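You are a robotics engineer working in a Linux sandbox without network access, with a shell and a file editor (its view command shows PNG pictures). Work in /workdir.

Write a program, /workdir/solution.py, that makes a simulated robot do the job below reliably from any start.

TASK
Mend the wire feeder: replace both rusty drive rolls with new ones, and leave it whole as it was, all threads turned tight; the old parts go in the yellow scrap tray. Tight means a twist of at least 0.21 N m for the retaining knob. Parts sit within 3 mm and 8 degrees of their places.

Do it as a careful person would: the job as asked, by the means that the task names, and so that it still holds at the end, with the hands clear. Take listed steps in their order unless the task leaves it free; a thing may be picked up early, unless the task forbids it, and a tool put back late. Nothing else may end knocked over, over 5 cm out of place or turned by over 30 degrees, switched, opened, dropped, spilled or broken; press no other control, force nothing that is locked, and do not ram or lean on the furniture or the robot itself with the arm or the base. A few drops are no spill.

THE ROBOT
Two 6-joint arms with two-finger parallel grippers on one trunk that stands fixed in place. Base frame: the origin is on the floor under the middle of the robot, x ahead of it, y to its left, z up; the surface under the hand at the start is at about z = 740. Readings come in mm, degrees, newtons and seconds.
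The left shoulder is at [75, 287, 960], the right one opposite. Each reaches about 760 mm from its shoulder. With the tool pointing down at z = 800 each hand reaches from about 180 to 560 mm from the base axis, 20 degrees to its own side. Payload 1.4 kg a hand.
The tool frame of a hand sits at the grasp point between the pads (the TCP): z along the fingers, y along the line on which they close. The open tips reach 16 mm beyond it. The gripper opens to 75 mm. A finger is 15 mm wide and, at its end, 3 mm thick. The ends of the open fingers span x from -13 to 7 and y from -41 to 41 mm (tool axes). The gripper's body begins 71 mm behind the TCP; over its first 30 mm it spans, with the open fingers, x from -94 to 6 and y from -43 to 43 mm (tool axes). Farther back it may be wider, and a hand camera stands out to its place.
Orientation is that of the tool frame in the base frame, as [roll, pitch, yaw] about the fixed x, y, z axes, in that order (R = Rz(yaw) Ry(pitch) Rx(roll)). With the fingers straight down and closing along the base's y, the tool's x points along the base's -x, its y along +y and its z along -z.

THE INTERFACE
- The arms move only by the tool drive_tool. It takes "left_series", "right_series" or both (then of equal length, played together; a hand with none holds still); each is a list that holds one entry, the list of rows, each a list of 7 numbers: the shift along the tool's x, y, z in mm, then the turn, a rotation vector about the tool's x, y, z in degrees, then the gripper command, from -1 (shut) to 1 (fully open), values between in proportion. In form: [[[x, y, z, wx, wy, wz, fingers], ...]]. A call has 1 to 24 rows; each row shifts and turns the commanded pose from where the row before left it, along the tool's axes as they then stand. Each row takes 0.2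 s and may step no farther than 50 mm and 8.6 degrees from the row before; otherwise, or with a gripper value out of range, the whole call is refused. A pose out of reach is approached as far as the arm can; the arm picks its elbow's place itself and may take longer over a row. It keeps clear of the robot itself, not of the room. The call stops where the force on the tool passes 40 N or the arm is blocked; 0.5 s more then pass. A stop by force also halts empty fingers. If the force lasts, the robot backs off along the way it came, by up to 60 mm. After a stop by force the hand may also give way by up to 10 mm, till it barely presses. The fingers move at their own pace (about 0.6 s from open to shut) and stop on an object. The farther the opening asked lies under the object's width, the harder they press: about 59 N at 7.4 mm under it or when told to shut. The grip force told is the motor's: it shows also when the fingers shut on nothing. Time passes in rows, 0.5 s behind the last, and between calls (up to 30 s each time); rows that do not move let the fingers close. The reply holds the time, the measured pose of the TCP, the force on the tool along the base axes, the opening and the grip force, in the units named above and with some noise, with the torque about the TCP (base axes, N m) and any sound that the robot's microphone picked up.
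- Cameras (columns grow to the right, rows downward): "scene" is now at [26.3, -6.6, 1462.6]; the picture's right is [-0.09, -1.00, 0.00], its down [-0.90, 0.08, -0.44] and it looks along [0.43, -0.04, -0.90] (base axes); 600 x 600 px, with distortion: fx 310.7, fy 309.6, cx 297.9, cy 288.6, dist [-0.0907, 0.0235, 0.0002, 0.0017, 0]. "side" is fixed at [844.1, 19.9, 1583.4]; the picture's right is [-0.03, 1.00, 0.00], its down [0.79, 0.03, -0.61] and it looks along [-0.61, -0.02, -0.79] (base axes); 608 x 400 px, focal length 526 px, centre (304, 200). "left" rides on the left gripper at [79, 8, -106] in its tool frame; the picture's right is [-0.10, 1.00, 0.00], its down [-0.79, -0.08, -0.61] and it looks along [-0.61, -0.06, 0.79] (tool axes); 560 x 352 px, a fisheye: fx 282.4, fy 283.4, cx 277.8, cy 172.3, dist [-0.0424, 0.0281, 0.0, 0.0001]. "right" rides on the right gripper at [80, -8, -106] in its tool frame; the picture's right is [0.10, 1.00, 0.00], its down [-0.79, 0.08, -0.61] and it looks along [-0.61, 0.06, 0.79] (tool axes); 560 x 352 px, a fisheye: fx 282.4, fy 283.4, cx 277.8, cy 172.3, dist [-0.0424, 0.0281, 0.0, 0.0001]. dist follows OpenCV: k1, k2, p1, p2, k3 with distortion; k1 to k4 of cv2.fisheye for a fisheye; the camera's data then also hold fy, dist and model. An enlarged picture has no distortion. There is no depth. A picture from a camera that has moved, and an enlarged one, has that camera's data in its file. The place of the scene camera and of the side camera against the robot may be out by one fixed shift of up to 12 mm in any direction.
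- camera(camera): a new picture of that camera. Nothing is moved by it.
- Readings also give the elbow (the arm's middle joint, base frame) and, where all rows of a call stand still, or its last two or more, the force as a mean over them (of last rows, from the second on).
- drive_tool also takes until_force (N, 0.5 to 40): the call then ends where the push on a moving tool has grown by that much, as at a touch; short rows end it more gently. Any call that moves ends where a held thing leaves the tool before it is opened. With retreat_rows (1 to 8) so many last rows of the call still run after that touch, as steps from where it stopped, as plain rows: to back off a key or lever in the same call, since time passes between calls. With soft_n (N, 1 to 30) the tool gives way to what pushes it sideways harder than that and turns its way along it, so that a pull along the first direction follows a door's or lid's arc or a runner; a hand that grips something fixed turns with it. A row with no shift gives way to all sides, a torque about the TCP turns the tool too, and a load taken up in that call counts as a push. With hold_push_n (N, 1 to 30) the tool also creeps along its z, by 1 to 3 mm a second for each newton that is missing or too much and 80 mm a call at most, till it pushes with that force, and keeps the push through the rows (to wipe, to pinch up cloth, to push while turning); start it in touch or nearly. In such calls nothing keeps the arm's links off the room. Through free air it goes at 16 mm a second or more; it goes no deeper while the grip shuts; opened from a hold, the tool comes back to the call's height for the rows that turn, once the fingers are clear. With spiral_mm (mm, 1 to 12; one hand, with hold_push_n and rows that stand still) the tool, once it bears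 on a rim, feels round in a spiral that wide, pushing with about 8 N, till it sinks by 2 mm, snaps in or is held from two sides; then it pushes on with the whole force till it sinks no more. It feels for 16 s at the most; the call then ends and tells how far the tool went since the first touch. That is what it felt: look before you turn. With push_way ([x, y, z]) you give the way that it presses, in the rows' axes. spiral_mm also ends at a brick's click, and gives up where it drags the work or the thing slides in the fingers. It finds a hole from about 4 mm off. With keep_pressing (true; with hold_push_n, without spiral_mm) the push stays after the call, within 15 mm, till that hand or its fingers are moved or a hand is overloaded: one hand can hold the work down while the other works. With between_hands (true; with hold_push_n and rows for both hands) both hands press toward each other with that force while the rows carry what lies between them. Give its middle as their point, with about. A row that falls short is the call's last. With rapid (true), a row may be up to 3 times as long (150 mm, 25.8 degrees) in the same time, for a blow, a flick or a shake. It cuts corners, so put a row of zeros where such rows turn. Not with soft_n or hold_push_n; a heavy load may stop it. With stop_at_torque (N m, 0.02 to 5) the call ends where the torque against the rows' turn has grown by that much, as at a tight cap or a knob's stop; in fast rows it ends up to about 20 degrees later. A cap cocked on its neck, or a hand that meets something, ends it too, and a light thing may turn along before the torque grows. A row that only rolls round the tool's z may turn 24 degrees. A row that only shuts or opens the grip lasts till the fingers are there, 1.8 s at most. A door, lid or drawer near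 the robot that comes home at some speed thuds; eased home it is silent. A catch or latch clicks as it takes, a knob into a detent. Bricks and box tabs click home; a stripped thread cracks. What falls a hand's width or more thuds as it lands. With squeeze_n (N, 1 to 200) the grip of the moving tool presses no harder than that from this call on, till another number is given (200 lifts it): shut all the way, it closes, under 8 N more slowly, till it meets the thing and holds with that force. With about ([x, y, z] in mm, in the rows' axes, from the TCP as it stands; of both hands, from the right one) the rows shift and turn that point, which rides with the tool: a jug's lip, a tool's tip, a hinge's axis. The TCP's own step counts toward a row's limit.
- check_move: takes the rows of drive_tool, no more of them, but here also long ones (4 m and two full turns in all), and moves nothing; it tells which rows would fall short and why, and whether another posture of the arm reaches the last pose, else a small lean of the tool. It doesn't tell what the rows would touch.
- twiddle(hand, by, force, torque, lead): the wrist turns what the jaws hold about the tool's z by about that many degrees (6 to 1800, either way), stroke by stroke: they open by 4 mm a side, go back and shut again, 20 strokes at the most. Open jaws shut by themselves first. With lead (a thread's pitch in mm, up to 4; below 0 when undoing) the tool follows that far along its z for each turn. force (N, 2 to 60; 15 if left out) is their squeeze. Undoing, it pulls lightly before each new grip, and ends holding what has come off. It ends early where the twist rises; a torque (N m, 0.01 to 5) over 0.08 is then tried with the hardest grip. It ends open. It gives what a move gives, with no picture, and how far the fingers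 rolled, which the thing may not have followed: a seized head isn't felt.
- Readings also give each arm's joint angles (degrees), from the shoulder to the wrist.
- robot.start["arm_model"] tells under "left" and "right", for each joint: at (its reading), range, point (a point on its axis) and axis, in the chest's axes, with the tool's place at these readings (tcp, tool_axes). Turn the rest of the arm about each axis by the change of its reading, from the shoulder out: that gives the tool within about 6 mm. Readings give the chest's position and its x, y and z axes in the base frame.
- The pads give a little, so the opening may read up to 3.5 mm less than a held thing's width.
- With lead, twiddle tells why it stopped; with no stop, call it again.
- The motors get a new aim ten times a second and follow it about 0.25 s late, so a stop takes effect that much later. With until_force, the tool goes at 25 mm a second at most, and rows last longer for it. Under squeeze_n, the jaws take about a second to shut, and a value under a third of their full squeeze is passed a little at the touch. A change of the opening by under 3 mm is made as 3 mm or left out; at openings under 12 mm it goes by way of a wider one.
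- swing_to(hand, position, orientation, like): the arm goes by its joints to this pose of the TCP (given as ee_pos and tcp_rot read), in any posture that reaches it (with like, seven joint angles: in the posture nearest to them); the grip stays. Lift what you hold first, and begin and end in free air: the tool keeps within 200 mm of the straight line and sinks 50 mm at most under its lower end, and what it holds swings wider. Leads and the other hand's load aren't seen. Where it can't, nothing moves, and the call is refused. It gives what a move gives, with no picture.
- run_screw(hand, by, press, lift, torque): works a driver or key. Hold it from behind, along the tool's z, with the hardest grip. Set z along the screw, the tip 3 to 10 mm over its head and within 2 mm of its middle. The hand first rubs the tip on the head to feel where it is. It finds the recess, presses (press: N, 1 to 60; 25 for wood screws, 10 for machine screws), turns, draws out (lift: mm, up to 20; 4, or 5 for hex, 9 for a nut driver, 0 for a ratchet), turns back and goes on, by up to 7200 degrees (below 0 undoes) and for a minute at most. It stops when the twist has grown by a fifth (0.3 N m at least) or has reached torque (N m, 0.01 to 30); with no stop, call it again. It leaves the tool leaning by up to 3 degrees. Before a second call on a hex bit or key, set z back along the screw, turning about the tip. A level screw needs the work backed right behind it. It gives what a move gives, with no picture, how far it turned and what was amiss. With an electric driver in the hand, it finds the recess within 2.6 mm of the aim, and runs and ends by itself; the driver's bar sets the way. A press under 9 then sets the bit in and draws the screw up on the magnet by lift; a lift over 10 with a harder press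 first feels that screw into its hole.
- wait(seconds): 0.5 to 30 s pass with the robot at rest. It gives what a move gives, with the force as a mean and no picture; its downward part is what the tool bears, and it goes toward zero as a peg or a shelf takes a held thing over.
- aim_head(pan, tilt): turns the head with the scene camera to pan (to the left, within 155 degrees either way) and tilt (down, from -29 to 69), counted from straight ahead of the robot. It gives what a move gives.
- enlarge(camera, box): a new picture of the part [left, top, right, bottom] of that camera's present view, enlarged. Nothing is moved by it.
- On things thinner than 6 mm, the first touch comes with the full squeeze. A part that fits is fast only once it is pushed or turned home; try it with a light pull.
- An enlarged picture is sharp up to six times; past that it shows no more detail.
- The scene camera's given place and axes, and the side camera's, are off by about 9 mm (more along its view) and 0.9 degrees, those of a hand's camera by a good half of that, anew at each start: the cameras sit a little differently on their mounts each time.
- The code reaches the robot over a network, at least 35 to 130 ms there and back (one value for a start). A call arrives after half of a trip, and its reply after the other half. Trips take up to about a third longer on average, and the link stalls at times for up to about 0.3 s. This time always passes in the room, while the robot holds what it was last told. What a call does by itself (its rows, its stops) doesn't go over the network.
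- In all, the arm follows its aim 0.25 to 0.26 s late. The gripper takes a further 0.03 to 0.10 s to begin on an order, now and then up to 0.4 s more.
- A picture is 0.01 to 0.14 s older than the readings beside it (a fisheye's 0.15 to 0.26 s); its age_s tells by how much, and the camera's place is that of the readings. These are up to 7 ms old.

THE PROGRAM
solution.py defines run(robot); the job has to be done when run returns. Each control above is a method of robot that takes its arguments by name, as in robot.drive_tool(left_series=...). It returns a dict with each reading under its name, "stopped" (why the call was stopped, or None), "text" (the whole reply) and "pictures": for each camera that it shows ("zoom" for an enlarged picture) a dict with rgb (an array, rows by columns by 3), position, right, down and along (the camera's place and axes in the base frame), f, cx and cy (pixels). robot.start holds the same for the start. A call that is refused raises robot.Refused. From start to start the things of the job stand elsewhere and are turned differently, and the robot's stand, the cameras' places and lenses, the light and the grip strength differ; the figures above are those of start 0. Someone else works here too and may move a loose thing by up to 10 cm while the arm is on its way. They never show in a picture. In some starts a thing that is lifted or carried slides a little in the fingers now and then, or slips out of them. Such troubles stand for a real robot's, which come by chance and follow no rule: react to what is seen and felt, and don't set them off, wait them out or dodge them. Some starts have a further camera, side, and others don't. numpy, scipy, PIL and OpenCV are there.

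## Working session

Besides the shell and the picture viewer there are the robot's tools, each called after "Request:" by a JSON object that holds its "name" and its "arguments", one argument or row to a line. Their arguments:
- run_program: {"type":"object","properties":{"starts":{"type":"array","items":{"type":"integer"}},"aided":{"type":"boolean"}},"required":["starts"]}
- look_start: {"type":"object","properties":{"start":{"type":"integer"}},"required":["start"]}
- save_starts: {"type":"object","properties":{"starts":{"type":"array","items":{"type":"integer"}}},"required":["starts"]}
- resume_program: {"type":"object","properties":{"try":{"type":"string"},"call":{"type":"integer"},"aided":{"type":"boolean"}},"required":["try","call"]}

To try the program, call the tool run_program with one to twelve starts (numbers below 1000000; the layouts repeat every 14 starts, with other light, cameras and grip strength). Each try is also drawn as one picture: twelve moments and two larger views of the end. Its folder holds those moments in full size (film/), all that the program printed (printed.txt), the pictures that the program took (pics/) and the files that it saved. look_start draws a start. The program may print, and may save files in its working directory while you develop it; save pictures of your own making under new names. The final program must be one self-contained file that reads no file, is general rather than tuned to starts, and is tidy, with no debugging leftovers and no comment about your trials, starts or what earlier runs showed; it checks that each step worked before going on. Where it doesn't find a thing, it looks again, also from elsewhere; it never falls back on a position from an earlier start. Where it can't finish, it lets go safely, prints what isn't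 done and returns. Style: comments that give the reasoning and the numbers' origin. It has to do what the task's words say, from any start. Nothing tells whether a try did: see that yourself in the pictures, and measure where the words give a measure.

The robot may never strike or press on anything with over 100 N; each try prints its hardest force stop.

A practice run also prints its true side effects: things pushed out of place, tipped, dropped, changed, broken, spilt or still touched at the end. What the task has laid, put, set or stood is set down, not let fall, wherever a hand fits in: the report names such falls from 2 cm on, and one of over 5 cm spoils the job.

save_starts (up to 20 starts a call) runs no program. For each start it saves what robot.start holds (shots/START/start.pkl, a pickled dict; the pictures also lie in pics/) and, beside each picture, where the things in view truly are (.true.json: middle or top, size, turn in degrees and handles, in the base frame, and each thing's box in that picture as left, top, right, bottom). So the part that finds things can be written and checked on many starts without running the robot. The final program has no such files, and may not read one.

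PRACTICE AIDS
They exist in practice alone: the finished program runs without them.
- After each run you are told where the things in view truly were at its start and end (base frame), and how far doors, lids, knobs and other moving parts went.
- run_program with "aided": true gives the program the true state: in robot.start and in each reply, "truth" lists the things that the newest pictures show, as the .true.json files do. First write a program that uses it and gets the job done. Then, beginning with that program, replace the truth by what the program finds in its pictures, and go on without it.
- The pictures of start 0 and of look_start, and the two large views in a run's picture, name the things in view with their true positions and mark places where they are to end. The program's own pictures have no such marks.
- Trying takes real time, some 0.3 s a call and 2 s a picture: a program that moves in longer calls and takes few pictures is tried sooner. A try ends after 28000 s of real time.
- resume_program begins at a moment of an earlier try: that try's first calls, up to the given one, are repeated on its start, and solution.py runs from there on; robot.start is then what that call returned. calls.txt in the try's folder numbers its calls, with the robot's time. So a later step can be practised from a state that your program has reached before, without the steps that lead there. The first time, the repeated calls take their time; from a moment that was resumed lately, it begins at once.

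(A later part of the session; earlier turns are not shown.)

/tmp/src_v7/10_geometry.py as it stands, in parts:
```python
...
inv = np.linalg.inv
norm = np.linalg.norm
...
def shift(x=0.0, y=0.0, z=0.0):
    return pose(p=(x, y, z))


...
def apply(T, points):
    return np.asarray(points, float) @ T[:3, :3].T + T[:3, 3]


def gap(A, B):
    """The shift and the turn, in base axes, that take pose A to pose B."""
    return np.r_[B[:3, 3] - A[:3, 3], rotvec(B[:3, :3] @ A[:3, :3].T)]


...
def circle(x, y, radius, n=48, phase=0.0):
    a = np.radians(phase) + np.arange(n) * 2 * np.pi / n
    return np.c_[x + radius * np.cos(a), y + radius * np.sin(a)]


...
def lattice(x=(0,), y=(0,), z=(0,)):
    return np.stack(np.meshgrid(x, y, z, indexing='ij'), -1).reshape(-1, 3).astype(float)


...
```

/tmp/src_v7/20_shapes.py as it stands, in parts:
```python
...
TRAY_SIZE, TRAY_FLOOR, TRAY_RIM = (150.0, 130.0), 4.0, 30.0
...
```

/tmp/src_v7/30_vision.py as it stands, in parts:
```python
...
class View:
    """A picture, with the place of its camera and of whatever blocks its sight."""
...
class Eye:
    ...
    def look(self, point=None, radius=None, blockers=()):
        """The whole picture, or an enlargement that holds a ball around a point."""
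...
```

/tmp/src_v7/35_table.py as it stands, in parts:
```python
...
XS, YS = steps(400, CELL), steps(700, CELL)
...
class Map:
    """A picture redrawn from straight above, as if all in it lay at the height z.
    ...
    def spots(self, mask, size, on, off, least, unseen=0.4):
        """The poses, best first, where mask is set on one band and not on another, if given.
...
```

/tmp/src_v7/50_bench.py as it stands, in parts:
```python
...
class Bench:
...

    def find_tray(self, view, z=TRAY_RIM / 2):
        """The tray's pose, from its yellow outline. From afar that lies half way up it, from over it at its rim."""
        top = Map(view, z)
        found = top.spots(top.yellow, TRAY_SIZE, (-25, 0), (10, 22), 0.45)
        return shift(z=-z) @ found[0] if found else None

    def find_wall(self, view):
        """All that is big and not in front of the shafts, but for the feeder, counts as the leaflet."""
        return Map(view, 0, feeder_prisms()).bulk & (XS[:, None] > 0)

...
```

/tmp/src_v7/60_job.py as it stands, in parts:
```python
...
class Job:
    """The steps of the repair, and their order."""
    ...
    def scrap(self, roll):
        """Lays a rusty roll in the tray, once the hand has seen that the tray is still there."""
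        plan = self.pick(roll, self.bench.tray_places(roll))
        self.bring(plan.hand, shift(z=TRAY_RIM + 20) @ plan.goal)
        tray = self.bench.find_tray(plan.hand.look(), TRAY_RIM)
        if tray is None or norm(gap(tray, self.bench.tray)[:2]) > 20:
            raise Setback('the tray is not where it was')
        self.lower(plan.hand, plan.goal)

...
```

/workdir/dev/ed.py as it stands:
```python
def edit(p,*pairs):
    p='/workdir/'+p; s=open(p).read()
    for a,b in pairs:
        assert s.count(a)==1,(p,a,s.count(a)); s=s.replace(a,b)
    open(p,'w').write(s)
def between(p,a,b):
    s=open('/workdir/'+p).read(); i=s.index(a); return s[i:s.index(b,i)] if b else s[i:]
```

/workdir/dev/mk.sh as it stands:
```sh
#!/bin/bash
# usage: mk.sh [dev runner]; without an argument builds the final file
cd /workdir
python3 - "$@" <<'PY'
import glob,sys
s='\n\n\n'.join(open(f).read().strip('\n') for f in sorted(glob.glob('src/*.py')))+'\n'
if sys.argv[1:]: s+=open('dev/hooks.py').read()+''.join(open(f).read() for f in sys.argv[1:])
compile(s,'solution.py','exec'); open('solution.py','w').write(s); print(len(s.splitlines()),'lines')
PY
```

```bash
cd /workdir && python3 - <<'EOF'
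import sys; sys.path.insert(0,'dev')
from ed import *
edit('src/50_bench.py',(between('src/50_bench.py','    def find_tray(','    def find_wall('),'''    def find_tray(self, view):
        """The tray's pose, from its yellow outline, which from afar lies half way up it."""
        top = Map(view, TRAY_RIM / 2)
        found = top.spots(top.yellow, TRAY_SIZE, (-25, 0), (10, 22), 0.45)
        return shift(z=-top.z) @ found[0] if found else None

    def tray_is_there(self, view):
        """Whether a hand over the tray sees it where it was: yellow in a band inside its rim, and none in
        one outside. Only what is in sight counts, for the fingers and the picture's edge may hide half
        of the rim. The bands keep 18 mm off it, as the cameras disagree by up to 12."""
        top = Map(view, TRAY_RIM)
        outside = (abs(apply(inv(self.tray), lattice(XS, YS))[:, :2]) - np.array(TRAY_SIZE) / 2).max(1)
        inner, outer = (top.yellow[top.seen & (abs(outside - middle) < 5).reshape(top.seen.shape)]
                        for middle in (-23, 23))
        return inner.size > 0 and inner.mean() - outer.sum() / max(outer.size, 1) > 0.9

'''))
edit('src/60_job.py',('''        tray = self.bench.find_tray(plan.hand.look(), TRAY_RIM)
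        if tray is None or norm(gap(tray, self.bench.tray)[:2]) > 20:
''','''        if not self.bench.tray_is_there(plan.hand.look()):
'''))
EOF
cat > dev/t54.py <<'EOF'
exec(open('/workdir/dev/lib2.py').read())
b=object.__new__(Bench)
for f in sorted(glob.glob('/workdir/runs/049*/tray_*.pkl')):
    lens,place,blocked,tray,goal,r,base,tr=pickle.load(open(f,'rb'))
    v=View(lens,place); v.blocked=blocked
    def t(T): b.tray=T; return b.tray_is_there(v)
    print(f[23:],t(tray),[int(sum(t(shift(*p)@tray) for p in circle(0,0,R,6))) for R in (8,40,100)])
EOF
python3 dev/t54.py
```

```text
217/tray_124.pkl True [6, 0, 0]
217/tray_139.pkl True [6, 0, 0]
225/tray_132.pkl True [6, 0, 0]
225/tray_151.pkl True [6, 0, 0]
226/tray_182.pkl True [6, 0, 0]
226/tray_201.pkl True [6, 0, 0]
229/tray_128.pkl True [6, 0, 0]
229/tray_145.pkl True [6, 0, 0]
231/tray_127.pkl True [6, 0, 0]
231/tray_134.pkl True [6, 0, 0]
231/tray_141.pkl True [6, 0, 0]
231/tray_148.pkl True [6, 0, 0]
231/tray_155.pkl True [6, 0, 0]
231/tray_162.pkl True [6, 0, 0]
231/tray_169.pkl True [6, 0, 0]
231/tray_198.pkl True [6, 0, 0]
232/tray_121.pkl True [6, 0, 0]
232/tray_137.pkl True [6, 0, 0]
233/tray_125.pkl True [6, 0, 0]
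233/tray_145.pkl True [6, 0, 0]
235/tray_130.pkl True [6, 0, 0]
235/tray_148.pkl True [6, 0, 0]
```

```bash
cd /workdir && python3 - <<'EOF'
import sys; sys.path.insert(0,'dev')
from ed import *
edit('src/50_bench.py',(between('src/50_bench.py','    def tray_is_there(','    def find_wall('),'''    def tray_is_there(self, view):
        """Whether a hand over the tray sees it where it was: no table in a band inside its rim, no yellow in
        one outside. Only what is in sight counts, for the fingers and the picture's edge may hide half
        of the rim. The bands keep 18 mm off it, as the cameras disagree by up to 12."""
        top = Map(view, TRAY_RIM)
        outside = (abs(apply(inv(self.tray), lattice(XS, YS))[:, :2]) - np.array(TRAY_SIZE) / 2).max(1)
        inner, outer = (top.seen & (abs(outside - middle) < 5).reshape(top.seen.shape) for middle in (-23, 23))
        wrong = (inner & ~top.yellow & ~top.odd) | (outer & top.yellow)
        return wrong.sum() < 0.04 * (inner | outer).sum()

'''))
EOF
python3 dev/t54.py; dev/mk.sh && rm -rf /tmp/src_v8 && cp -r src /tmp/src_v8 && awk 'length>120{print FILENAME": "FNR}' solution.py
```

```text
217/tray_124.pkl True [6, 0, 0]
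217/tray_139.pkl True [6, 0, 0]
225/tray_132.pkl True [6, 0, 0]
225/tray_151.pkl True [6, 0, 0]
226/tray_182.pkl True [6, 0, 0]
226/tray_201.pkl True [6, 1, 0]
229/tray_128.pkl True [6, 0, 0]
229/tray_145.pkl True [6, 1, 0]
231/tray_127.pkl True [6, 0, 0]
231/tray_134.pkl True [6, 0, 0]
231/tray_141.pkl True [6, 0, 0]
231/tray_148.pkl True [6, 0, 0]
231/tray_155.pkl True [6, 0, 0]
231/tray_162.pkl True [6, 0, 0]
231/tray_169.pkl True [6, 0, 0]
231/tray_198.pkl True [6, 0, 0]
232/tray_121.pkl True [6, 0, 0]
232/tray_137.pkl True [6, 0, 0]
233/tray_125.pkl True [6, 0, 0]
233/tray_145.pkl True [6, 0, 0]
235/tray_130.pkl True [6, 0, 0]
235/tray_148.pkl True [6, 0, 0]
1961 lines
```

Request:
{"name": "run_program", "arguments": {
  "starts": [231,236,237,238,239,240,241,242,243,244,245,246]
}}

```text
start 231: the program ran to its end; ended at 646 s after 394 calls; force stops 0; side effects: none; picture: runs/050_start231/film.png
truly, at the start (base frame, mm): drive roll middle [239.0, 115.0, 746.0], turned 164.0 degrees; drive roll middle [244.0, 234.0, 746.0], turned 37.0 degrees; retaining knob middle [345.0, -16.0, 835.0], turned -90.0 degrees; retaining knob middle [345.0, -84.0, 835.0], turned -90.0 degrees; rusty drive roll middle [345.0, -16.0, 817.0], turned -90.0 degrees; rusty drive roll middle [345.0, -84.0, 817.0], turned -90.0 degrees; feeder scrap top [292.0, -318.0, 744.0], turned -62.0 degrees; yellow scrap tray middle [292.0, -318.0, 755.0], turned -62.0 degrees; wire feeder leaflet middle [593.0, 13.0, 873.0], turned -77.0 degrees
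truly, at the end (base frame, mm): drive roll middle [345.0, -84.0, 817.0], turned 150.0 degrees; drive roll middle [345.0, -16.0, 817.0], turned 90.0 degrees; retaining knob middle [345.0, -16.0, 835.0], turned -95.0 degrees; retaining knob middle [345.0, -84.0, 835.0], turned -92.0 degrees; rusty drive roll middle [309.0, -346.0, 750.0], turned 147.0 degrees; rusty drive roll middle [281.0, -294.0, 750.0], turned 147.0 degrees; feeder scrap top [292.0, -318.0, 744.0], turned -62.0 degrees; yellow scrap tray middle [292.0, -318.0, 755.0], turned -62.0 degrees
Both rolls are replaced, and the knobs are tightened with 0.48 and 0.38 N m.

start 236: the program ran to its end; ended at 624 s after 396 calls; force stops 0; side effects: none; picture: runs/050_start236/film.png
truly, at the start (base frame, mm): drive roll middle [363.0, 211.0, 746.0], turned 42.0 degrees; drive roll middle [492.0, 155.0, 746.0], turned -58.0 degrees; retaining knob middle [445.0, 34.0, 835.0], turned -90.0 degrees; retaining knob middle [445.0, -34.0, 835.0], turned -90.0 degrees; rusty drive roll middle [445.0, 34.0, 817.0], turned -90.0 degrees; rusty drive roll middle [445.0, -34.0, 817.0], turned -90.0 degrees; feeder scrap top [424.0, -306.0, 744.0], turned -65.0 degrees; yellow scrap tray middle [424.0, -306.0, 755.0], turned -65.0 degrees
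truly, at the end (base frame, mm): drive roll middle [445.0, 34.0, 817.0], turned 30.0 degrees; drive roll middle [445.0, -34.0, 817.0], turned -150.0 degrees; retaining knob middle [445.0, 34.0, 835.0], turned -91.0 degrees; retaining knob middle [445.0, -34.0, 835.0], turned -91.0 degrees; rusty drive roll middle [437.0, -332.0, 750.0], turned -96.0 degrees; rusty drive roll middle [411.0, -280.0, 750.0], turned -96.0 degrees; feeder scrap top [424.0, -306.0, 744.0], turned -65.0 degrees; yellow scrap tray middle [424.0, -306.0, 755.0], turned -65.0 degrees
Both rolls are replaced, and the knobs are tightened with 0.38 and 0.40 N m.

start 237: the program ran to its end; ended at 624 s after 384 calls; force stops 0; side effects: none; picture: runs/050_start237/film.png
truly, at the start (base frame, mm): drive roll middle [474.0, 139.0, 746.0], turned -17.0 degrees; drive roll middle [320.0, 47.0, 746.0], turned -105.0 degrees; retaining knob middle [445.0, -66.0, 835.0], turned -90.0 degrees; retaining knob middle [445.0, -134.0, 835.0], turned -90.0 degrees; rusty drive roll middle [445.0, -66.0, 817.0], turned -90.0 degrees; rusty drive roll middle [445.0, -134.0, 817.0], turned -90.0 degrees; feeder scrap top [434.0, -425.0, 744.0], turned -58.0 degrees; yellow scrap tray middle [434.0, -425.0, 755.0], turned -58.0 degrees; wire feeder leaflet middle [705.0, -98.0, 873.0], turned -96.0 degrees
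truly, at the end (base frame, mm): drive roll middle [445.0, -66.0, 817.0], turned -30.0 degrees; drive roll middle [445.0, -134.0, 817.0], turned -150.0 degrees; retaining knob middle [445.0, -66.0, 835.0], turned -92.0 degrees; retaining knob middle [445.0, -134.0, 835.0], turned -102.0 degrees; rusty drive roll middle [452.0, -450.0, 750.0], turned 154.0 degrees; rusty drive roll middle [419.0, -402.0, 750.0], turned -148.0 degrees; feeder scrap top [433.0, -427.0, 744.0], turned -57.0 degrees; yellow scrap tray middle [433.0, -427.0, 755.0], turned -57.0 degrees
Both rolls are replaced, and the knobs are tightened with 0.43 and 0.49 N m.

start 238: the program ran to its end; ended at 669 s after 401 calls; force stops 0; side effects: none; picture: runs/050_start238/film.png
truly, at the start (base frame, mm): drive roll middle [317.0, 221.0, 746.0], turned 124.0 degrees; drive roll middle [286.0, -4.0, 746.0], turned -72.0 degrees; retaining knob middle [395.0, 34.0, 835.0], turned -90.0 degrees; retaining knob middle [395.0, -34.0, 835.0], turned -90.0 degrees; rusty drive roll middle [395.0, 34.0, 817.0], turned -90.0 degrees; rusty drive roll middle [395.0, -34.0, 817.0], turned -90.0 degrees; feeder scrap top [374.0, -261.0, 744.0], turned -51.0 degrees; yellow scrap tray middle [374.0, -261.0, 755.0], turned -51.0 degrees; wire feeder leaflet middle [640.0, 100.0, 873.0], turned -90.0 degrees
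truly, at the end (base frame, mm): drive roll middle [395.0, 34.0, 817.0], turned 90.0 degrees; drive roll middle [395.0, -34.0, 817.0], turned -150.0 degrees; retaining knob middle [395.0, 34.0, 835.0], turned -91.0 degrees; retaining knob middle [395.0, -34.0, 835.0], turned -95.0 degrees; rusty drive roll middle [390.0, -287.0, 750.0], turned -81.0 degrees; rusty drive roll middle [353.0, -239.0, 750.0], turned -141.0 degrees; feeder scrap top [374.0, -261.0, 744.0], turned -51.0 degrees; yellow scrap tray middle [374.0, -261.0, 755.0], turned -51.0 degrees
Setback in scrapping the left rusty roll: the rusty roll is seen in a new place each time.
Both rolls are replaced, and the knobs are tightened with 0.49 and 0.69 N m.

start 239: the program ran to its end; ended at 659 s after 406 calls; force stops 0; side effects: none; picture: runs/050_start239/film.png
truly, at the start (base frame, mm): drive roll middle [338.0, 324.0, 746.0], turned 126.0 degrees; drive roll middle [504.0, 192.0, 746.0], turned -140.0 degrees; retaining knob middle [445.0, 34.0, 835.0], turned -90.0 degrees; retaining knob middle [445.0, -34.0, 835.0], turned -90.0 degrees; rusty drive roll middle [445.0, 34.0, 817.0], turned -90.0 degrees; rusty drive roll middle [445.0, -34.0, 817.0], turned -90.0 degrees; feeder scrap top [510.0, -286.0, 744.0], turned -85.0 degrees; yellow scrap tray middle [510.0, -286.0, 755.0], turned -85.0 degrees
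truly, at the end (base frame, mm): drive roll middle [445.0, 34.0, 817.0], turned 90.0 degrees; drive roll middle [445.0, -34.0, 817.0], turned 150.0 degrees; retaining knob middle [445.0, 34.0, 835.0], turned -114.0 degrees; retaining knob middle [445.0, -34.0, 835.0], turned -93.0 degrees; rusty drive roll middle [514.0, -314.0, 750.0], turned -177.0 degrees; rusty drive roll middle [511.0, -258.0, 750.0], turned -117.0 degrees; feeder scrap top [510.0, -286.0, 744.0], turned -85.0 degrees; yellow scrap tray middle [510.0, -286.0, 755.0], turned -85.0 degrees
Setback in fitting the left new roll: the left hand did not get through (stopped in row 8 (left hand): the held thing left the tool; the commanded pose is now the measured one).
Both rolls are replaced, and the knobs are tightened with 0.73 and 0.46 N m.

start 240: the program ran to its end; ended at 732 s after 481 calls; force stops 0; side effects: none; picture: runs/050_start240/film.png
truly, at the start (base frame, mm): drive roll middle [524.0, 145.0, 746.0], turned -157.0 degrees; drive roll middle [393.0, 276.0, 746.0], turned 56.0 degrees; retaining knob middle [495.0, 34.0, 835.0], turned -90.0 degrees; retaining knob middle [495.0, -34.0, 835.0], turned -90.0 degrees; rusty drive roll middle [495.0, 34.0, 817.0], turned -90.0 degrees; rusty drive roll middle [495.0, -34.0, 817.0], turned -90.0 degrees; feeder scrap top [446.0, -227.0, 744.0], turned -101.0 degrees; yellow scrap tray middle [446.0, -227.0, 755.0], turned -101.0 degrees
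truly, at the end (base frame, mm): drive roll middle [495.0, -34.0, 817.0], turned -89.0 degrees; drive roll middle [495.0, 34.0, 817.0], turned 33.0 degrees; retaining knob middle [495.0, 34.0, 835.0], turned -93.0 degrees; retaining knob middle [495.0, -34.0, 835.0], turned -106.0 degrees; rusty drive roll middle [459.0, -200.0, 750.0], turned -72.0 degrees; rusty drive roll middle [442.0, -257.0, 750.0], turned -132.0 degrees; feeder scrap top [446.0, -227.0, 744.0], turned -101.0 degrees
Both rolls are replaced, and the knobs are tightened with 0.40 and 0.50 N m.

start 241: the program ran to its end; ended at 639 s after 395 calls; force stops 0; side effects: none; picture: runs/050_start241/film.png
truly, at the start (base frame, mm): drive roll middle [454.0, 254.0, 746.0], turned -27.0 degrees; drive roll middle [343.0, 14.0, 746.0], turned 109.0 degrees; retaining knob middle [445.0, 84.0, 835.0], turned -90.0 degrees; retaining knob middle [445.0, 16.0, 835.0], turned -90.0 degrees; rusty drive roll middle [445.0, 84.0, 817.0], turned -90.0 degrees; rusty drive roll middle [445.0, 16.0, 817.0], turned -90.0 degrees; feeder scrap top [364.0, -262.0, 744.0], turned -72.0 degrees; yellow scrap tray middle [364.0, -262.0, 755.0], turned -72.0 degrees; wire feeder leaflet middle [675.0, 99.0, 873.0], turned -84.0 degrees
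truly, at the end (base frame, mm): drive roll middle [445.0, 84.0, 817.0], turned -30.0 degrees; drive roll middle [445.0, 16.0, 817.0], turned -30.0 degrees; retaining knob middle [445.0, 84.0, 835.0], turned -95.0 degrees; retaining knob middle [445.0, 16.0, 835.0], turned -97.0 degrees; rusty drive roll middle [378.0, -289.0, 750.0], turned -162.0 degrees; rusty drive roll middle [360.0, -234.0, 750.0], turned -102.0 degrees; feeder scrap top [364.0, -262.0, 744.0], turned -72.0 degrees; yellow scrap tray middle [364.0, -262.0, 755.0], turned -72.0 degrees
Both rolls are replaced, and the knobs are tightened with 0.63 and 0.65 N m.

start 242: the program ran to its end; ended at 671 s after 430 calls; force stops 0; side effects: none; picture: runs/050_start242/film.png
truly, at the start (base frame, mm): drive roll middle [525.0, 265.0, 746.0], turned 154.0 degrees; drive roll middle [550.0, 382.0, 746.0], turned -79.0 degrees; retaining knob middle [495.0, 134.0, 835.0], turned -90.0 degrees; retaining knob middle [495.0, 66.0, 835.0], turned -90.0 degrees; rusty drive roll middle [495.0, 134.0, 817.0], turned -90.0 degrees; rusty drive roll middle [495.0, 66.0, 817.0], turned -90.0 degrees; feeder scrap top [476.0, -163.0, 744.0], turned -102.0 degrees; yellow scrap tray middle [476.0, -163.0, 755.0], turned -102.0 degrees
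truly, at the end (base frame, mm): drive roll middle [495.0, 66.0, 817.0], turned -30.0 degrees; drive roll middle [495.0, 134.0, 817.0], turned -90.0 degrees; retaining knob middle [495.0, 134.0, 835.0], turned -92.0 degrees; retaining knob middle [495.0, 66.0, 835.0], turned -48.0 degrees; rusty drive roll middle [472.0, -129.0, 750.0], turned -132.0 degrees; rusty drive roll middle [474.0, -191.0, 750.0], turned -132.0 degrees; feeder scrap top [477.0, -163.0, 744.0], turned -102.0 degrees
Both rolls are replaced, and the knobs are tightened with 0.48 and 0.53 N m.

start 243: the program ran to its end; ended at 590 s after 371 calls; force stops 0; side effects: none; picture: runs/050_start243/film.png
truly, at the start (base frame, mm): drive roll middle [500.0, 369.0, 746.0], turned -92.0 degrees; drive roll middle [313.0, 266.0, 746.0], turned 85.0 degrees; retaining knob middle [395.0, 84.0, 835.0], turned -90.0 degrees; retaining knob middle [395.0, 16.0, 835.0], turned -90.0 degrees; rusty drive roll middle [395.0, 84.0, 817.0], turned -90.0 degrees; rusty drive roll middle [395.0, 16.0, 817.0], turned -90.0 degrees; feeder scrap top [329.0, -214.0, 744.0], turned -119.0 degrees; yellow scrap tray middle [329.0, -214.0, 755.0], turned -119.0 degrees; wire feeder leaflet middle [619.0, -22.0, 873.0], turned -102.0 degrees
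truly, at the end (base frame, mm): drive roll middle [395.0, 84.0, 817.0], turned -150.0 degrees; drive roll middle [395.0, 16.0, 817.0], turned 90.0 degrees; retaining knob middle [395.0, 84.0, 835.0], turned -91.0 degrees; retaining knob middle [395.0, 16.0, 835.0], turned -90.0 degrees; rusty drive roll middle [347.0, -188.0, 750.0], turned -150.0 degrees; rusty drive roll middle [317.0, -242.0, 750.0], turned -90.0 degrees; feeder scrap top [329.0, -214.0, 744.0], turned -119.0 degrees; yellow scrap tray middle [329.0, -214.0, 755.0], turned -119.0 degrees
Both rolls are replaced, and the knobs are tightened with 0.39 and 0.38 N m.

start 244: the program ran to its end; ended at 635 s after 426 calls; force stops 0; side effects: none; picture: runs/050_start244/film.png
truly, at the start (base frame, mm): drive roll middle [323.0, 57.0, 746.0], turned 125.0 degrees; drive roll middle [548.0, 437.0, 746.0], turned 79.0 degrees; retaining knob middle [445.0, 134.0, 835.0], turned -90.0 degrees; retaining knob middle [445.0, 66.0, 835.0], turned -90.0 degrees; rusty drive roll middle [445.0, 134.0, 817.0], turned -90.0 degrees; rusty drive roll middle [445.0, 66.0, 817.0], turned -90.0 degrees; feeder scrap top [397.0, -158.0, 744.0], turned -103.0 degrees; yellow scrap tray middle [397.0, -158.0, 755.0], turned -103.0 degrees; wire feeder leaflet middle [695.0, 190.0, 873.0], turned -89.0 degrees
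truly, at the end (base frame, mm): drive roll middle [445.0, 66.0, 817.0], turned 90.0 degrees; drive roll middle [445.0, 134.0, 817.0], turned 30.0 degrees; retaining knob middle [445.0, 134.0, 835.0], turned -111.0 degrees; retaining knob middle [445.0, 66.0, 835.0], turned -93.0 degrees; rusty drive roll middle [405.0, -152.0, 750.0], turned -132.0 degrees; rusty drive roll middle [390.0, -208.0, 750.0], turned -132.0 degrees; feeder scrap top [395.0, -180.0, 744.0], turned -102.0 degrees
Setback in scrapping the left rusty roll: the left hand did not get through (stopped in row 12 (left hand): the held thing left the tool; the commanded pose is now the measured one).
Both rolls are replaced, and the knobs are tightened with 0.56 and 0.48 N m.

start 245: the program ran to its end; ended at 613 s after 385 calls; force stops 0; side effects: none; picture: runs/050_start245/film.png
truly, at the start (base frame, mm): drive roll middle [239.0, 115.0, 746.0], turned 164.0 degrees; drive roll middle [244.0, 234.0, 746.0], turned 37.0 degrees; retaining knob middle [345.0, -16.0, 835.0], turned -90.0 degrees; retaining knob middle [345.0, -84.0, 835.0], turned -90.0 degrees; rusty drive roll middle [345.0, -16.0, 817.0], turned -90.0 degrees; rusty drive roll middle [345.0, -84.0, 817.0], turned -90.0 degrees; feeder scrap top [292.0, -318.0, 744.0], turned -62.0 degrees; yellow scrap tray middle [292.0, -318.0, 755.0], turned -62.0 degrees; wire feeder leaflet middle [593.0, 13.0, 873.0], turned -77.0 degrees
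truly, at the end (base frame, mm): drive roll middle [345.0, -84.0, 817.0], turned 150.0 degrees; drive roll middle [345.0, -16.0, 817.0], turned 30.0 degrees; retaining knob middle [345.0, -16.0, 835.0], turned -93.0 degrees; retaining knob middle [345.0, -84.0, 835.0], turned -91.0 degrees; rusty drive roll middle [311.0, -345.0, 750.0], turned 147.0 degrees; rusty drive roll middle [281.0, -294.0, 750.0], turned 147.0 degrees; feeder scrap top [292.0, -318.0, 744.0], turned -62.0 degrees; yellow scrap tray middle [292.0, -318.0, 755.0], turned -62.0 degrees
Both rolls are replaced, and the knobs are tightened with 0.53 and 0.43 N m.

start 246: the program ran to its end; ended at 647 s after 408 calls; force stops 0; side effects: none; picture: runs/050_start246/film.png
truly, at the start (base frame, mm): drive roll middle [414.0, 156.0, 746.0], turned -131.0 degrees; drive roll middle [228.0, 92.0, 746.0], turned -58.0 degrees; retaining knob middle [345.0, 34.0, 835.0], turned -90.0 degrees; retaining knob middle [345.0, -34.0, 835.0], turned -90.0 degrees; rusty drive roll middle [345.0, 34.0, 817.0], turned -90.0 degrees; rusty drive roll middle [345.0, -34.0, 817.0], turned -90.0 degrees; feeder scrap top [327.0, -331.0, 744.0], turned -86.0 degrees; yellow scrap tray middle [327.0, -331.0, 755.0], turned -86.0 degrees; wire feeder leaflet middle [612.0, 74.0, 873.0], turned -83.0 degrees
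truly, at the end (base frame, mm): drive roll middle [345.0, 34.0, 817.0], turned -150.0 degrees; drive roll middle [345.0, -34.0, 817.0], turned 30.0 degrees; retaining knob middle [345.0, 34.0, 835.0], turned -90.0 degrees; retaining knob middle [345.0, -34.0, 835.0], turned -97.0 degrees; rusty drive roll middle [336.0, -363.0, 750.0], turned -174.0 degrees; rusty drive roll middle [327.0, -302.0, 750.0], turned -114.0 degrees; feeder scrap top [327.0, -331.0, 744.0], turned -86.0 degrees; yellow scrap tray middle [327.0, -331.0, 755.0], turned -86.0 degrees
Setback in fitting the left new roll: the new roll is not where it was.
Both rolls are replaced, and the knobs are tightened with 0.41 and 0.54 N m.
```

```bash
cd /workdir && ls runs/050_start244/pics | grep -v zoom | grep png | tr '\n' ' '; echo; python3 - <<'EOF'
import cv2,glob,numpy as np
fs=[f for f in sorted(glob.glob('/workdir/runs/050_start244/pics/*.png')) if 'zoom' not in f and '000_' not in f][1:10]
ims=[]
for f in fs:
    im=cv2.imread(f)
    if 'scene' in f: im=cv2.resize(im[130:306,160:440],(560,352),interpolation=cv2.INTER_CUBIC)
    cv2.putText(im,f[-14:],(5,25),0,.8,(0,0,255),2); ims.append(im)
while len(ims)%3: ims.append(ims[0]*0)
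cv2.imwrite('/tmp/a.png',np.vstack([np.hstack(ims[i:i+3]) for i in range(0,len(ims),3)]))
EOF
sed -n 105,160p runs/050_start244/calls.txt | cut -c1-160
```

```text
000_left.png 000_right.png 000_scene.png 000_side.png 005_scene.png 008_scene.png 159_scene.png 190_right.png 223_right.png 471_scene.png 
105 206.3 s enlarge
106 207.7 s drive_tool
107 209.3 s drive_tool
108 210.3 s drive_tool
109 211.4 s drive_tool
110 213.0 s drive_tool
111 217.6 s drive_tool
112 217.7 s enlarge
113 217.8 s enlarge
114 219.0 s drive_tool
115 219.8 s drive_tool
116 220.5 s drive_tool
117 221.3 s drive_tool
118 222.9 s drive_tool
119 223.7 s drive_tool
120 225.3 s drive_tool
121 227.5 s drive_tool
122 230.7 s drive_tool
123 231.4 s swing_to
124 232.4 s drive_tool
125 233.6 s drive_tool
126 235.2 s drive_tool
127 240.6 s drive_tool
128 241.6 s drive_tool
129 241.7 s camera
130 242.7 s enlarge
131 243.0 s enlarge
132 243.5 s enlarge
133 249.3 s drive_tool
134 251.9 s drive_tool
135 252.2 s enlarge
136 253.5 s drive_tool
137 254.3 s drive_tool
138 255.0 s drive_tool
139 255.8 s drive_tool
140 256.6 s drive_tool
141 257.3 s drive_tool
142 258.1 s drive_tool
143 258.9 s drive_tool
144 259.7 s drive_tool
145 261.2 s drive_tool
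146 262.0 s drive_tool
147 262.8 s drive_tool
148 263.6 s drive_tool
149 264.4 s drive_tool
150 265.1 s drive_tool
151 265.9 s drive_tool
152 266.7 s drive_tool
153 267.4 s drive_tool
154 268.6 s drive_tool
155 271.2 s drive_tool
156 275.0 s drive_tool
157 275.1 s enlarge
158 275.3 s camera
159 277.1 s drive_tool
160 278.7 s drive_tool
```

View /tmp/a.png

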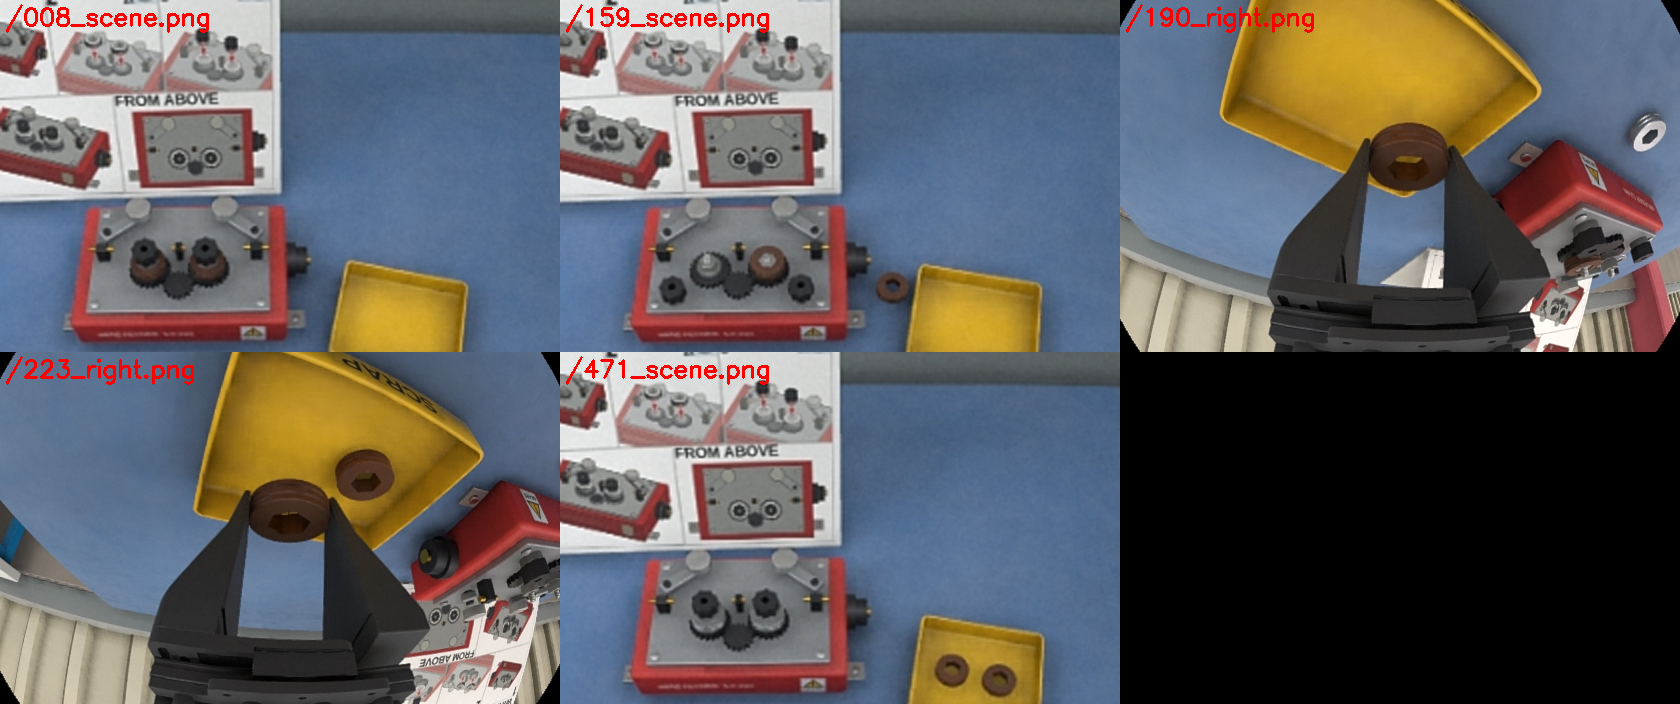

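```bash
cd /workdir && grep -n "camera" runs/050_start238/calls.txt | head; ls runs/050_start238/pics | grep png | tr '\n' ' ' | cut -c1-1500; echo; sed -n 100,135p runs/050_start238/calls.txt | cut -c1-100 | tr '\n' ';'
```

```text
4:4 9.1 s camera
7:7 10.5 s camera
126:126 259.1 s camera
140:140 281.7 s camera
156:156 305.8 s camera
399:399 667.3 s camera
000_left.png 000_right.png 000_scene.png 000_side.png 005_scene.png 006_zoom.png 007_zoom.png 008_scene.png 009_zoom.png 010_zoom.png 014_zoom.png 016_zoom.png 019_zoom.png 021_zoom.png 026_zoom.png 029_zoom.png 031_zoom.png 034_zoom.png 036_zoom.png 037_zoom.png 081_zoom.png 082_zoom.png 093_zoom.png 094_zoom.png 133_zoom.png 134_zoom.png 142_zoom.png 143_zoom.png 145_zoom.png 146_zoom.png 148_zoom.png 149_zoom.png 152_zoom.png 153_zoom.png 156_scene.png 157_zoom.png 158_zoom.png 161_zoom.png 162_zoom.png 170_zoom.png 171_right.png 180_zoom.png 181_zoom.png 187_zoom.png 189_right.png 198_zoom.png 206_zoom.png 207_zoom.png 209_zoom.png 225_zoom.png 226_zoom.png 231_zoom.png 240_zoom.png 241_zoom.png 243_zoom.png 257_zoom.png 258_zoom.png 262_zoom.png 263_zoom.png 270_zoom.png 271_zoom.png 273_zoom.png 350_zoom.png 351_zoom.png 354_zoom.png 355_zoom.png 361_zoom.png 362_zoom.png 364_zoom.png 442_zoom.png 443_zoom.png 446_scene.png 447_zoom.png 448_zoom.png 

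100 217.7 s drive_tool;101 220.3 s drive_tool;102 222.9 s drive_tool;103 224.3 s drive_tool;104 228.4 s drive_tool;105 228.5 s enlarge;106 228.6 s enlarge;107 230.2 s drive_tool;108 231.8 s drive_tool;109 232.8 s drive_tool;110 234.0 s drive_tool;111 235.7 s drive_tool;112 238.3 s drive_tool;113 238.4 s enlarge;114 238.6 s enlarge;115 242.5 s drive_tool;116 242.7 s enlarge;117 242.8 s enlarge;118 246.8 s drive_tool;119 246.9 s enlarge;120 247.0 s enlarge;121 251.0 s drive_tool;122 251.1 s enlarge;123 251.2 s enlarge;124 257.0 s drive_tool;125 259.0 s drive_tool;126 259.1 s camera;127 260.2 s enlarge;128 260.6 s enlarge;129 266.5 s drive_tool;130 267.5 s drive_tool;131 267.6 s enlarge;132 267.8 s enlarge;133 269.1 s drive_tool;134 270.5 s drive_tool;135 272.3 s drive_tool;
```

```bash
cd /workdir && python3 - <<'EOF'
import cv2,glob,numpy as np
ims=[]
for n in (143,146,149,153,162,181):
    im=cv2.resize(cv2.imread(f'/workdir/runs/050_start238/pics/{n}_zoom.png'),(500,500)); cv2.putText(im,str(n),(5,25),0,.8,(0,0,255),2); ims.append(im)
cv2.imwrite('/tmp/a.png',np.vstack([np.hstack(ims[i:i+3]) for i in range(0,len(ims),3)]))
EOF
```

```text
(no output)
```

View /tmp/a.png

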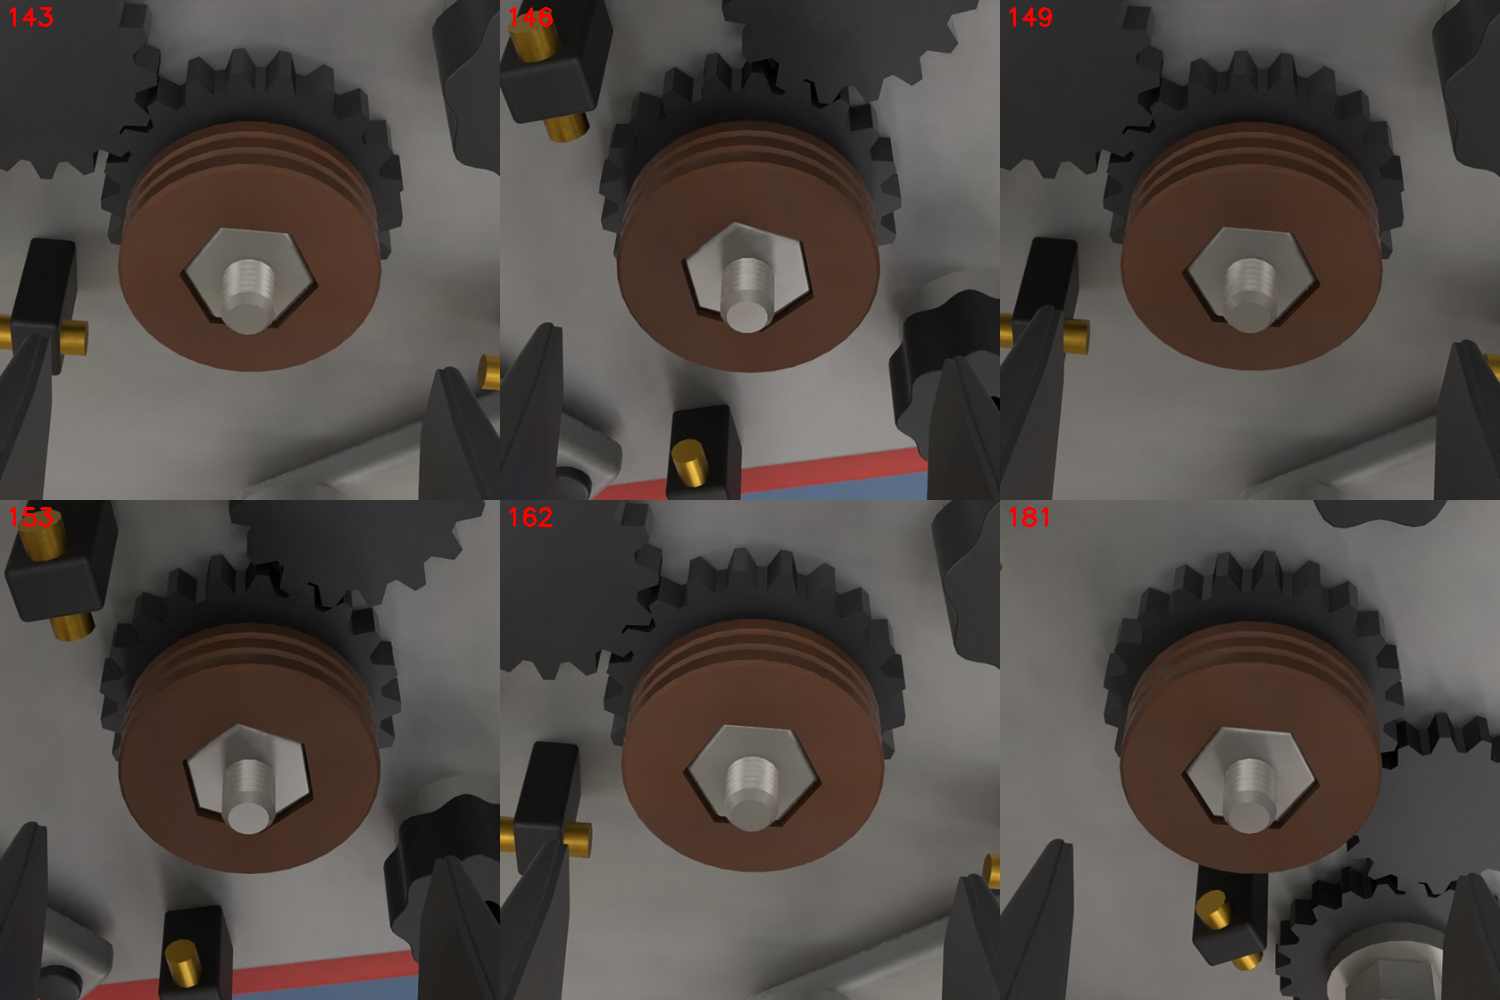

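```bash
cd /workdir && cat > dev/x2.py <<'EOF'
class Done(BaseException): pass
def fit_roll(s,*a): raise Done
Job.fit_roll=fit_roll
_run3=run
def run(robot):
    try: _run3(robot)
    except Done: pass
EOF
sed -i "s/^trace(Bench,'find_tray'.*/trace(Bench,'find_tray',lambda s,r,p,v,*a:f'{ps(r)} against {ps(s.tray)}')/" dev/hooks2.py; dev/mk.sh dev/hooks2.py dev/main.py dev/x2.py; grep -c "find roll near" runs/049*/log.txt runs/040*/log.txt | tr '\n' ' '; grep -h "find roll near \[ *-\?0\. *-\?34\. *77" runs/049*/log.txt runs/040*/log.txt | sed 's/.*-> //' | awk '{print $(NF-2),$NF}' | tr '\n' ';'
```

```text
2142 lines
runs/049_start217/log.txt:2 runs/049_start225/log.txt:2 runs/049_start226/log.txt:2 runs/049_start229/log.txt:2 runs/049_start231/log.txt:2 runs/049_start232/log.txt:2 runs/049_start233/log.txt:2 runs/049_start235/log.txt:2 h59.8 s80;h-0.0 s78;h59.7 s82;h0.5 s81;h0.1 s82;h0.2 s81;h60.1 s80;h0.1 s77;h60.1 s78;h-0.1 s78;h59.9 s77;h-0.3 s80;h-60.0 s80;h0.1 s75;h-59.6 s77;h0.0 s75;grep: runs/040*/log.txt: No such file or directory
grep: runs/040*/log.txt: No such file or directory
```

Request:
{"name": "run_program", "arguments": {
  "starts": [238],
  "aided": true
}}

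```text
start 238: the program ran to its end; ended at 288 s after 147 calls; force stops 0; side effects: none; picture: runs/051_start238/film.png
truly, at the start (base frame, mm): drive roll middle [317.0, 221.0, 746.0], turned 124.0 degrees; drive roll middle [286.0, -4.0, 746.0], turned -72.0 degrees; retaining knob middle [395.0, 34.0, 835.0], turned -90.0 degrees; retaining knob middle [395.0, -34.0, 835.0], turned -90.0 degrees; rusty drive roll middle [395.0, 34.0, 817.0], turned -90.0 degrees; rusty drive roll middle [395.0, -34.0, 817.0], turned -90.0 degrees; feeder scrap top [374.0, -261.0, 744.0], turned -51.0 degrees; yellow scrap tray middle [374.0, -261.0, 755.0], turned -51.0 degrees; wire feeder leaflet middle [640.0, 100.0, 873.0], turned -90.0 degrees
truly, at the end (base frame, mm): drive roll middle [317.0, 221.0, 746.0], turned 124.0 degrees; drive roll middle [286.0, -4.0, 746.0], turned -72.0 degrees; retaining knob middle [362.0, 72.0, 810.0], turned 180.0 degrees; retaining knob middle [362.0, -73.0, 810.0], turned 180.0 degrees; rusty drive roll middle [399.0, -286.0, 750.0], turned -81.0 degrees; rusty drive roll middle [359.0, -240.0, 750.0], turned -141.0 degrees; feeder scrap top [374.0, -262.0, 744.0], turned -51.0 degrees; yellow scrap tray middle [374.0, -262.0, 755.0], turned -51.0 degrees; wire feeder leaflet middle [640.0, 100.0, 873.0], turned -90.0 degrees
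```

```bash
cd /workdir && sed -n '/scrapping the left/,$p' runs/051_start238/log.txt | grep -v TRUTH | cut -c1-200 | head -40
```

```text
===== [112] scrapping the left rusty roll
[112 238s]  __init__ rusty roll right m4 sweep90 from [-3.4 34.  88.8] yaw0 t10 to [  -0.5 -289.8   21.8] yaw9 t10
[112 238s]  __init__ rusty roll right m4 sweep90 from [-3.4 34.  88.8] yaw0 t10 to [  -0.5 -289.8   21.8] yaw9 t10
[113 240s] r travel [ -4.2  34.3 123.4] yaw-0 t10 miss[ 1. -0.  0. -0.  0.  0.] w51.5
[114 240s] r fix True [ 1.9 -2.1 -1.3 -0.2  0.8 -0.2] f99
[115 240s] r find roll near [ 0. 34. 77.] -> [-0.3 34.  77.4] h0.0 l0.1 s75
[116 242s] r move miss[1.3 0.2 2.3] [ -5.   33.8 106.9] yaw0 t9 lag[ 0.3  0.9  3.2  0.1 -0.6  0.1] F[ 0.6  1.4 -0.1] Tz-0.04 w51.5
[116 242s] r settle True [ 1.3  0.2  2.3  0.1 -0.4 -0. ]
[117 243s] r move miss[1.  0.5 1.2] [-4.7 33.5 88. ] yaw-0 t10 lag[-0.4 -1.6 -5.4 -0.9  0.2  0.1] F[-1.  -0.3 -0.2] Tz-0.01 w51.5
[118 244s] r settle True [ 0.5  0.5  0.6 -0.  -0.3  0.2]
[119 246s] r grip [-3.9 34.1 88.6] yaw-0 t10 lag[ 0.3 -0.9 -2.5 -0.6 -0.1  0.1] F[-0.4 -0.5 -0.1] Tz0.01 w39.0 held [-0.  34.7 77.4] h0.0 l0.2
[120 248s] r move miss[2.  1.5 6.6] [ -5.7  32.5 117.6] yaw-0 t9 lag[ 3.5  2.6 13.1  0.7 -1.5  0.2] F[ 0.5 -0.3 -1.5] Tz-0.02 w39.0 held [ -2.   32.9 106.4] h0.1 l0.7
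[122 255s] r travel [  -3.2 -290.    70.6] yaw9 t9 miss[ 2. -0.  1.  0. -0. -0.] w39.0 (2 calls)
[123 255s] r measure True load [-2.7  0.  11.7] carried [   1.4 -289.3   59.6] h9.0 l0.1 s88
[125 257s] r move miss[ 2.7 -0.4  1.7] [  -4.4 -289.6   27.4] yaw9 t9 lag[-1.1 -0.6 -3.   0.1  0.3 -0. ] F[ 0.7  0.5 -1.1] Tz0.03 w39.0 held [   0.1 -288.9   16.3] h9.0 l0.4
[126 258s] r move miss[ 1.8 -0.  -1.8] [  -3.5 -290.    17.9] yaw9 t9 lag[-1.8 -0.4 -6.3  0.2  0.4  0.1] F[-1.1  1.5  4.5] Tz0.02 w39.0 held [   1.  -289.3    6.8] h9.0 l0.3
[128 261s] r grip [  -3.1 -289.7   18.3] yaw9 t9 lag[-0.4 -0.3 -0.4 -0.   0.1  0.1] F[ 0.4  0.7 -0.2] Tz0.04 w50.9 held [   1.4 -289.     7.2] h8.9 l0.2
[129 262s] r move miss[ 1.4 -0.4  1.7] [  -5.  -289.6   51.2] yaw9 t9 lag[ 4.9 -0.5  6.5 -0.1 -0.8  0.2] F[-0.3 -0.2 -0.3] Tz0.01 w50.9
===== [129] scrapping the right rusty roll
[129 262s]  __init__ rusty roll right m4 sweep90 from [ -1.7 -36.9  88.8] yaw60 t10 to [ -38.2 -243.2   21.8] yaw9 t10
[129 262s]  __init__ rusty roll right m4 sweep90 from [ -1.7 -36.9  88.8] yaw60 t10 to [ -38.2 -243.2   21.8] yaw9 t10
[130 266s] r travel [ -4.7 -36.4 123.5] yaw60 t10 miss[ 3. -1.  0. -0. -0. -0.] w50.9
[131 266s] r fix True [ 0.5 -0.5  0.8  0.1 -0.  -0.1] f93
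[132 266s] r find roll near [  0. -34.  77.] -> [ -0.1 -34.1  77.2] h59.8 l0.1 s78
[133 268s] r move miss[2.2 1.7 0.7] [ -3.9 -38.7 108.3] yaw60 t10 lag[ 0.7 -0.5 -5.3 -0.5  0.6 -0.3] F[ 0.3 -0.7  1.1] Tz0.05 w50.9
[135 270s] r settle True [0.5 1.4 0.5 0.2 0.1 0.1] (2 calls)
[136 271s] r move miss[ 0.4 -0.3 -0.2] [ -2.2 -36.6  89.1] yaw60 t10 lag[-2.1 -1.4 -6.1 -0.3  0.8  0.1] F[ 0.2 -0.2  0.3] Tz0.03 w50.9
[136 271s] r settle True [ 0.4 -0.3 -0.2 -0.   0.1 -0. ]
[137 272s] r grip [ -1.7 -37.   88.8] yaw60 t10 lag[-2.6 -1.  -5.8 -0.4  0.8  0.2] F[ 0.4 -0.4  1.4] Tz0.01 w39.0 held [  0.4 -34.5  76.9] h59.7 l0.0
[138 275s] r move miss[1.3 1.5 4.8] [ -3.  -38.5 119.2] yaw60 t10 lag[ 2.9  2.8 10.8  0.7 -0.9 -0. ] F[ 0.4  0.9 -1. ] Tz0.03 w39.0 held [ -1.  -36.  107.2] h59.8 l0.5
[139 279s] r travel [ -40.8 -243.6   69.8] yaw9 t10 miss[ 3.  1.  2.  0. -0.  0.] w39.0
[140 279s] r measure True load [-1.6  0.  12.5] carried [ -37.2 -243.1   57.7] h9.1 l0.3 s85
[142 281s] r move miss[ 3.1 -0.1  1.3] [ -41.7 -243.2   28.7] yaw9 t9 lag[-0.7 -0.7 -3.   0.1  0.1 -0.3] F[ 0.1 -1.2  0.1] Tz0.0 w39.0 held [ -38.1 -242.6   16.7] h9.2 l0.7
[143 283s] r move miss[ 2.9  0.3 -2.2] [ -41.4 -243.6   19.2] yaw9 t9 lag[-1.1 -0.8 -6.5  0.1  0.1 -0.3] F[-1.3  0.1  4.7] Tz0.02 w39.0 held [ -37.9 -243.     7.2] h9.2 l0.7
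[144 284s] r move miss[ 2.8  0.2 -7.9] [ -41.3 -243.5   18.9] yaw9 t9 lag[ -1.3  -0.6 -12.2   0.2   0.1  -0.2] F[-1.2  0.5 10.7] Tz0.01 w39.0 held [ -37.8 -242.9    6.9] h9.1 l0.7
[146 286s] r grip [ -41.5 -243.1   19.5] yaw9 t9 lag[ 0.2 -0.4 -0.6 -0.  -0.  -0.1] F[ 0.8  0.4 -0.1] Tz-0.02 w51.2 held [ -38.  -242.5    7.5] h9.2 l0.7
[147 288s] r move miss[-0.2 -1.   0.7] [ -41.1 -242.5   53.2] yaw9 t9 lag[ 3.3 -0.7  5.1  0.2 -1.  -0.2] F[-0.1 -0.3  0. ] Tz-0.01 w51.2
===== [147] fitting the left new roll
```

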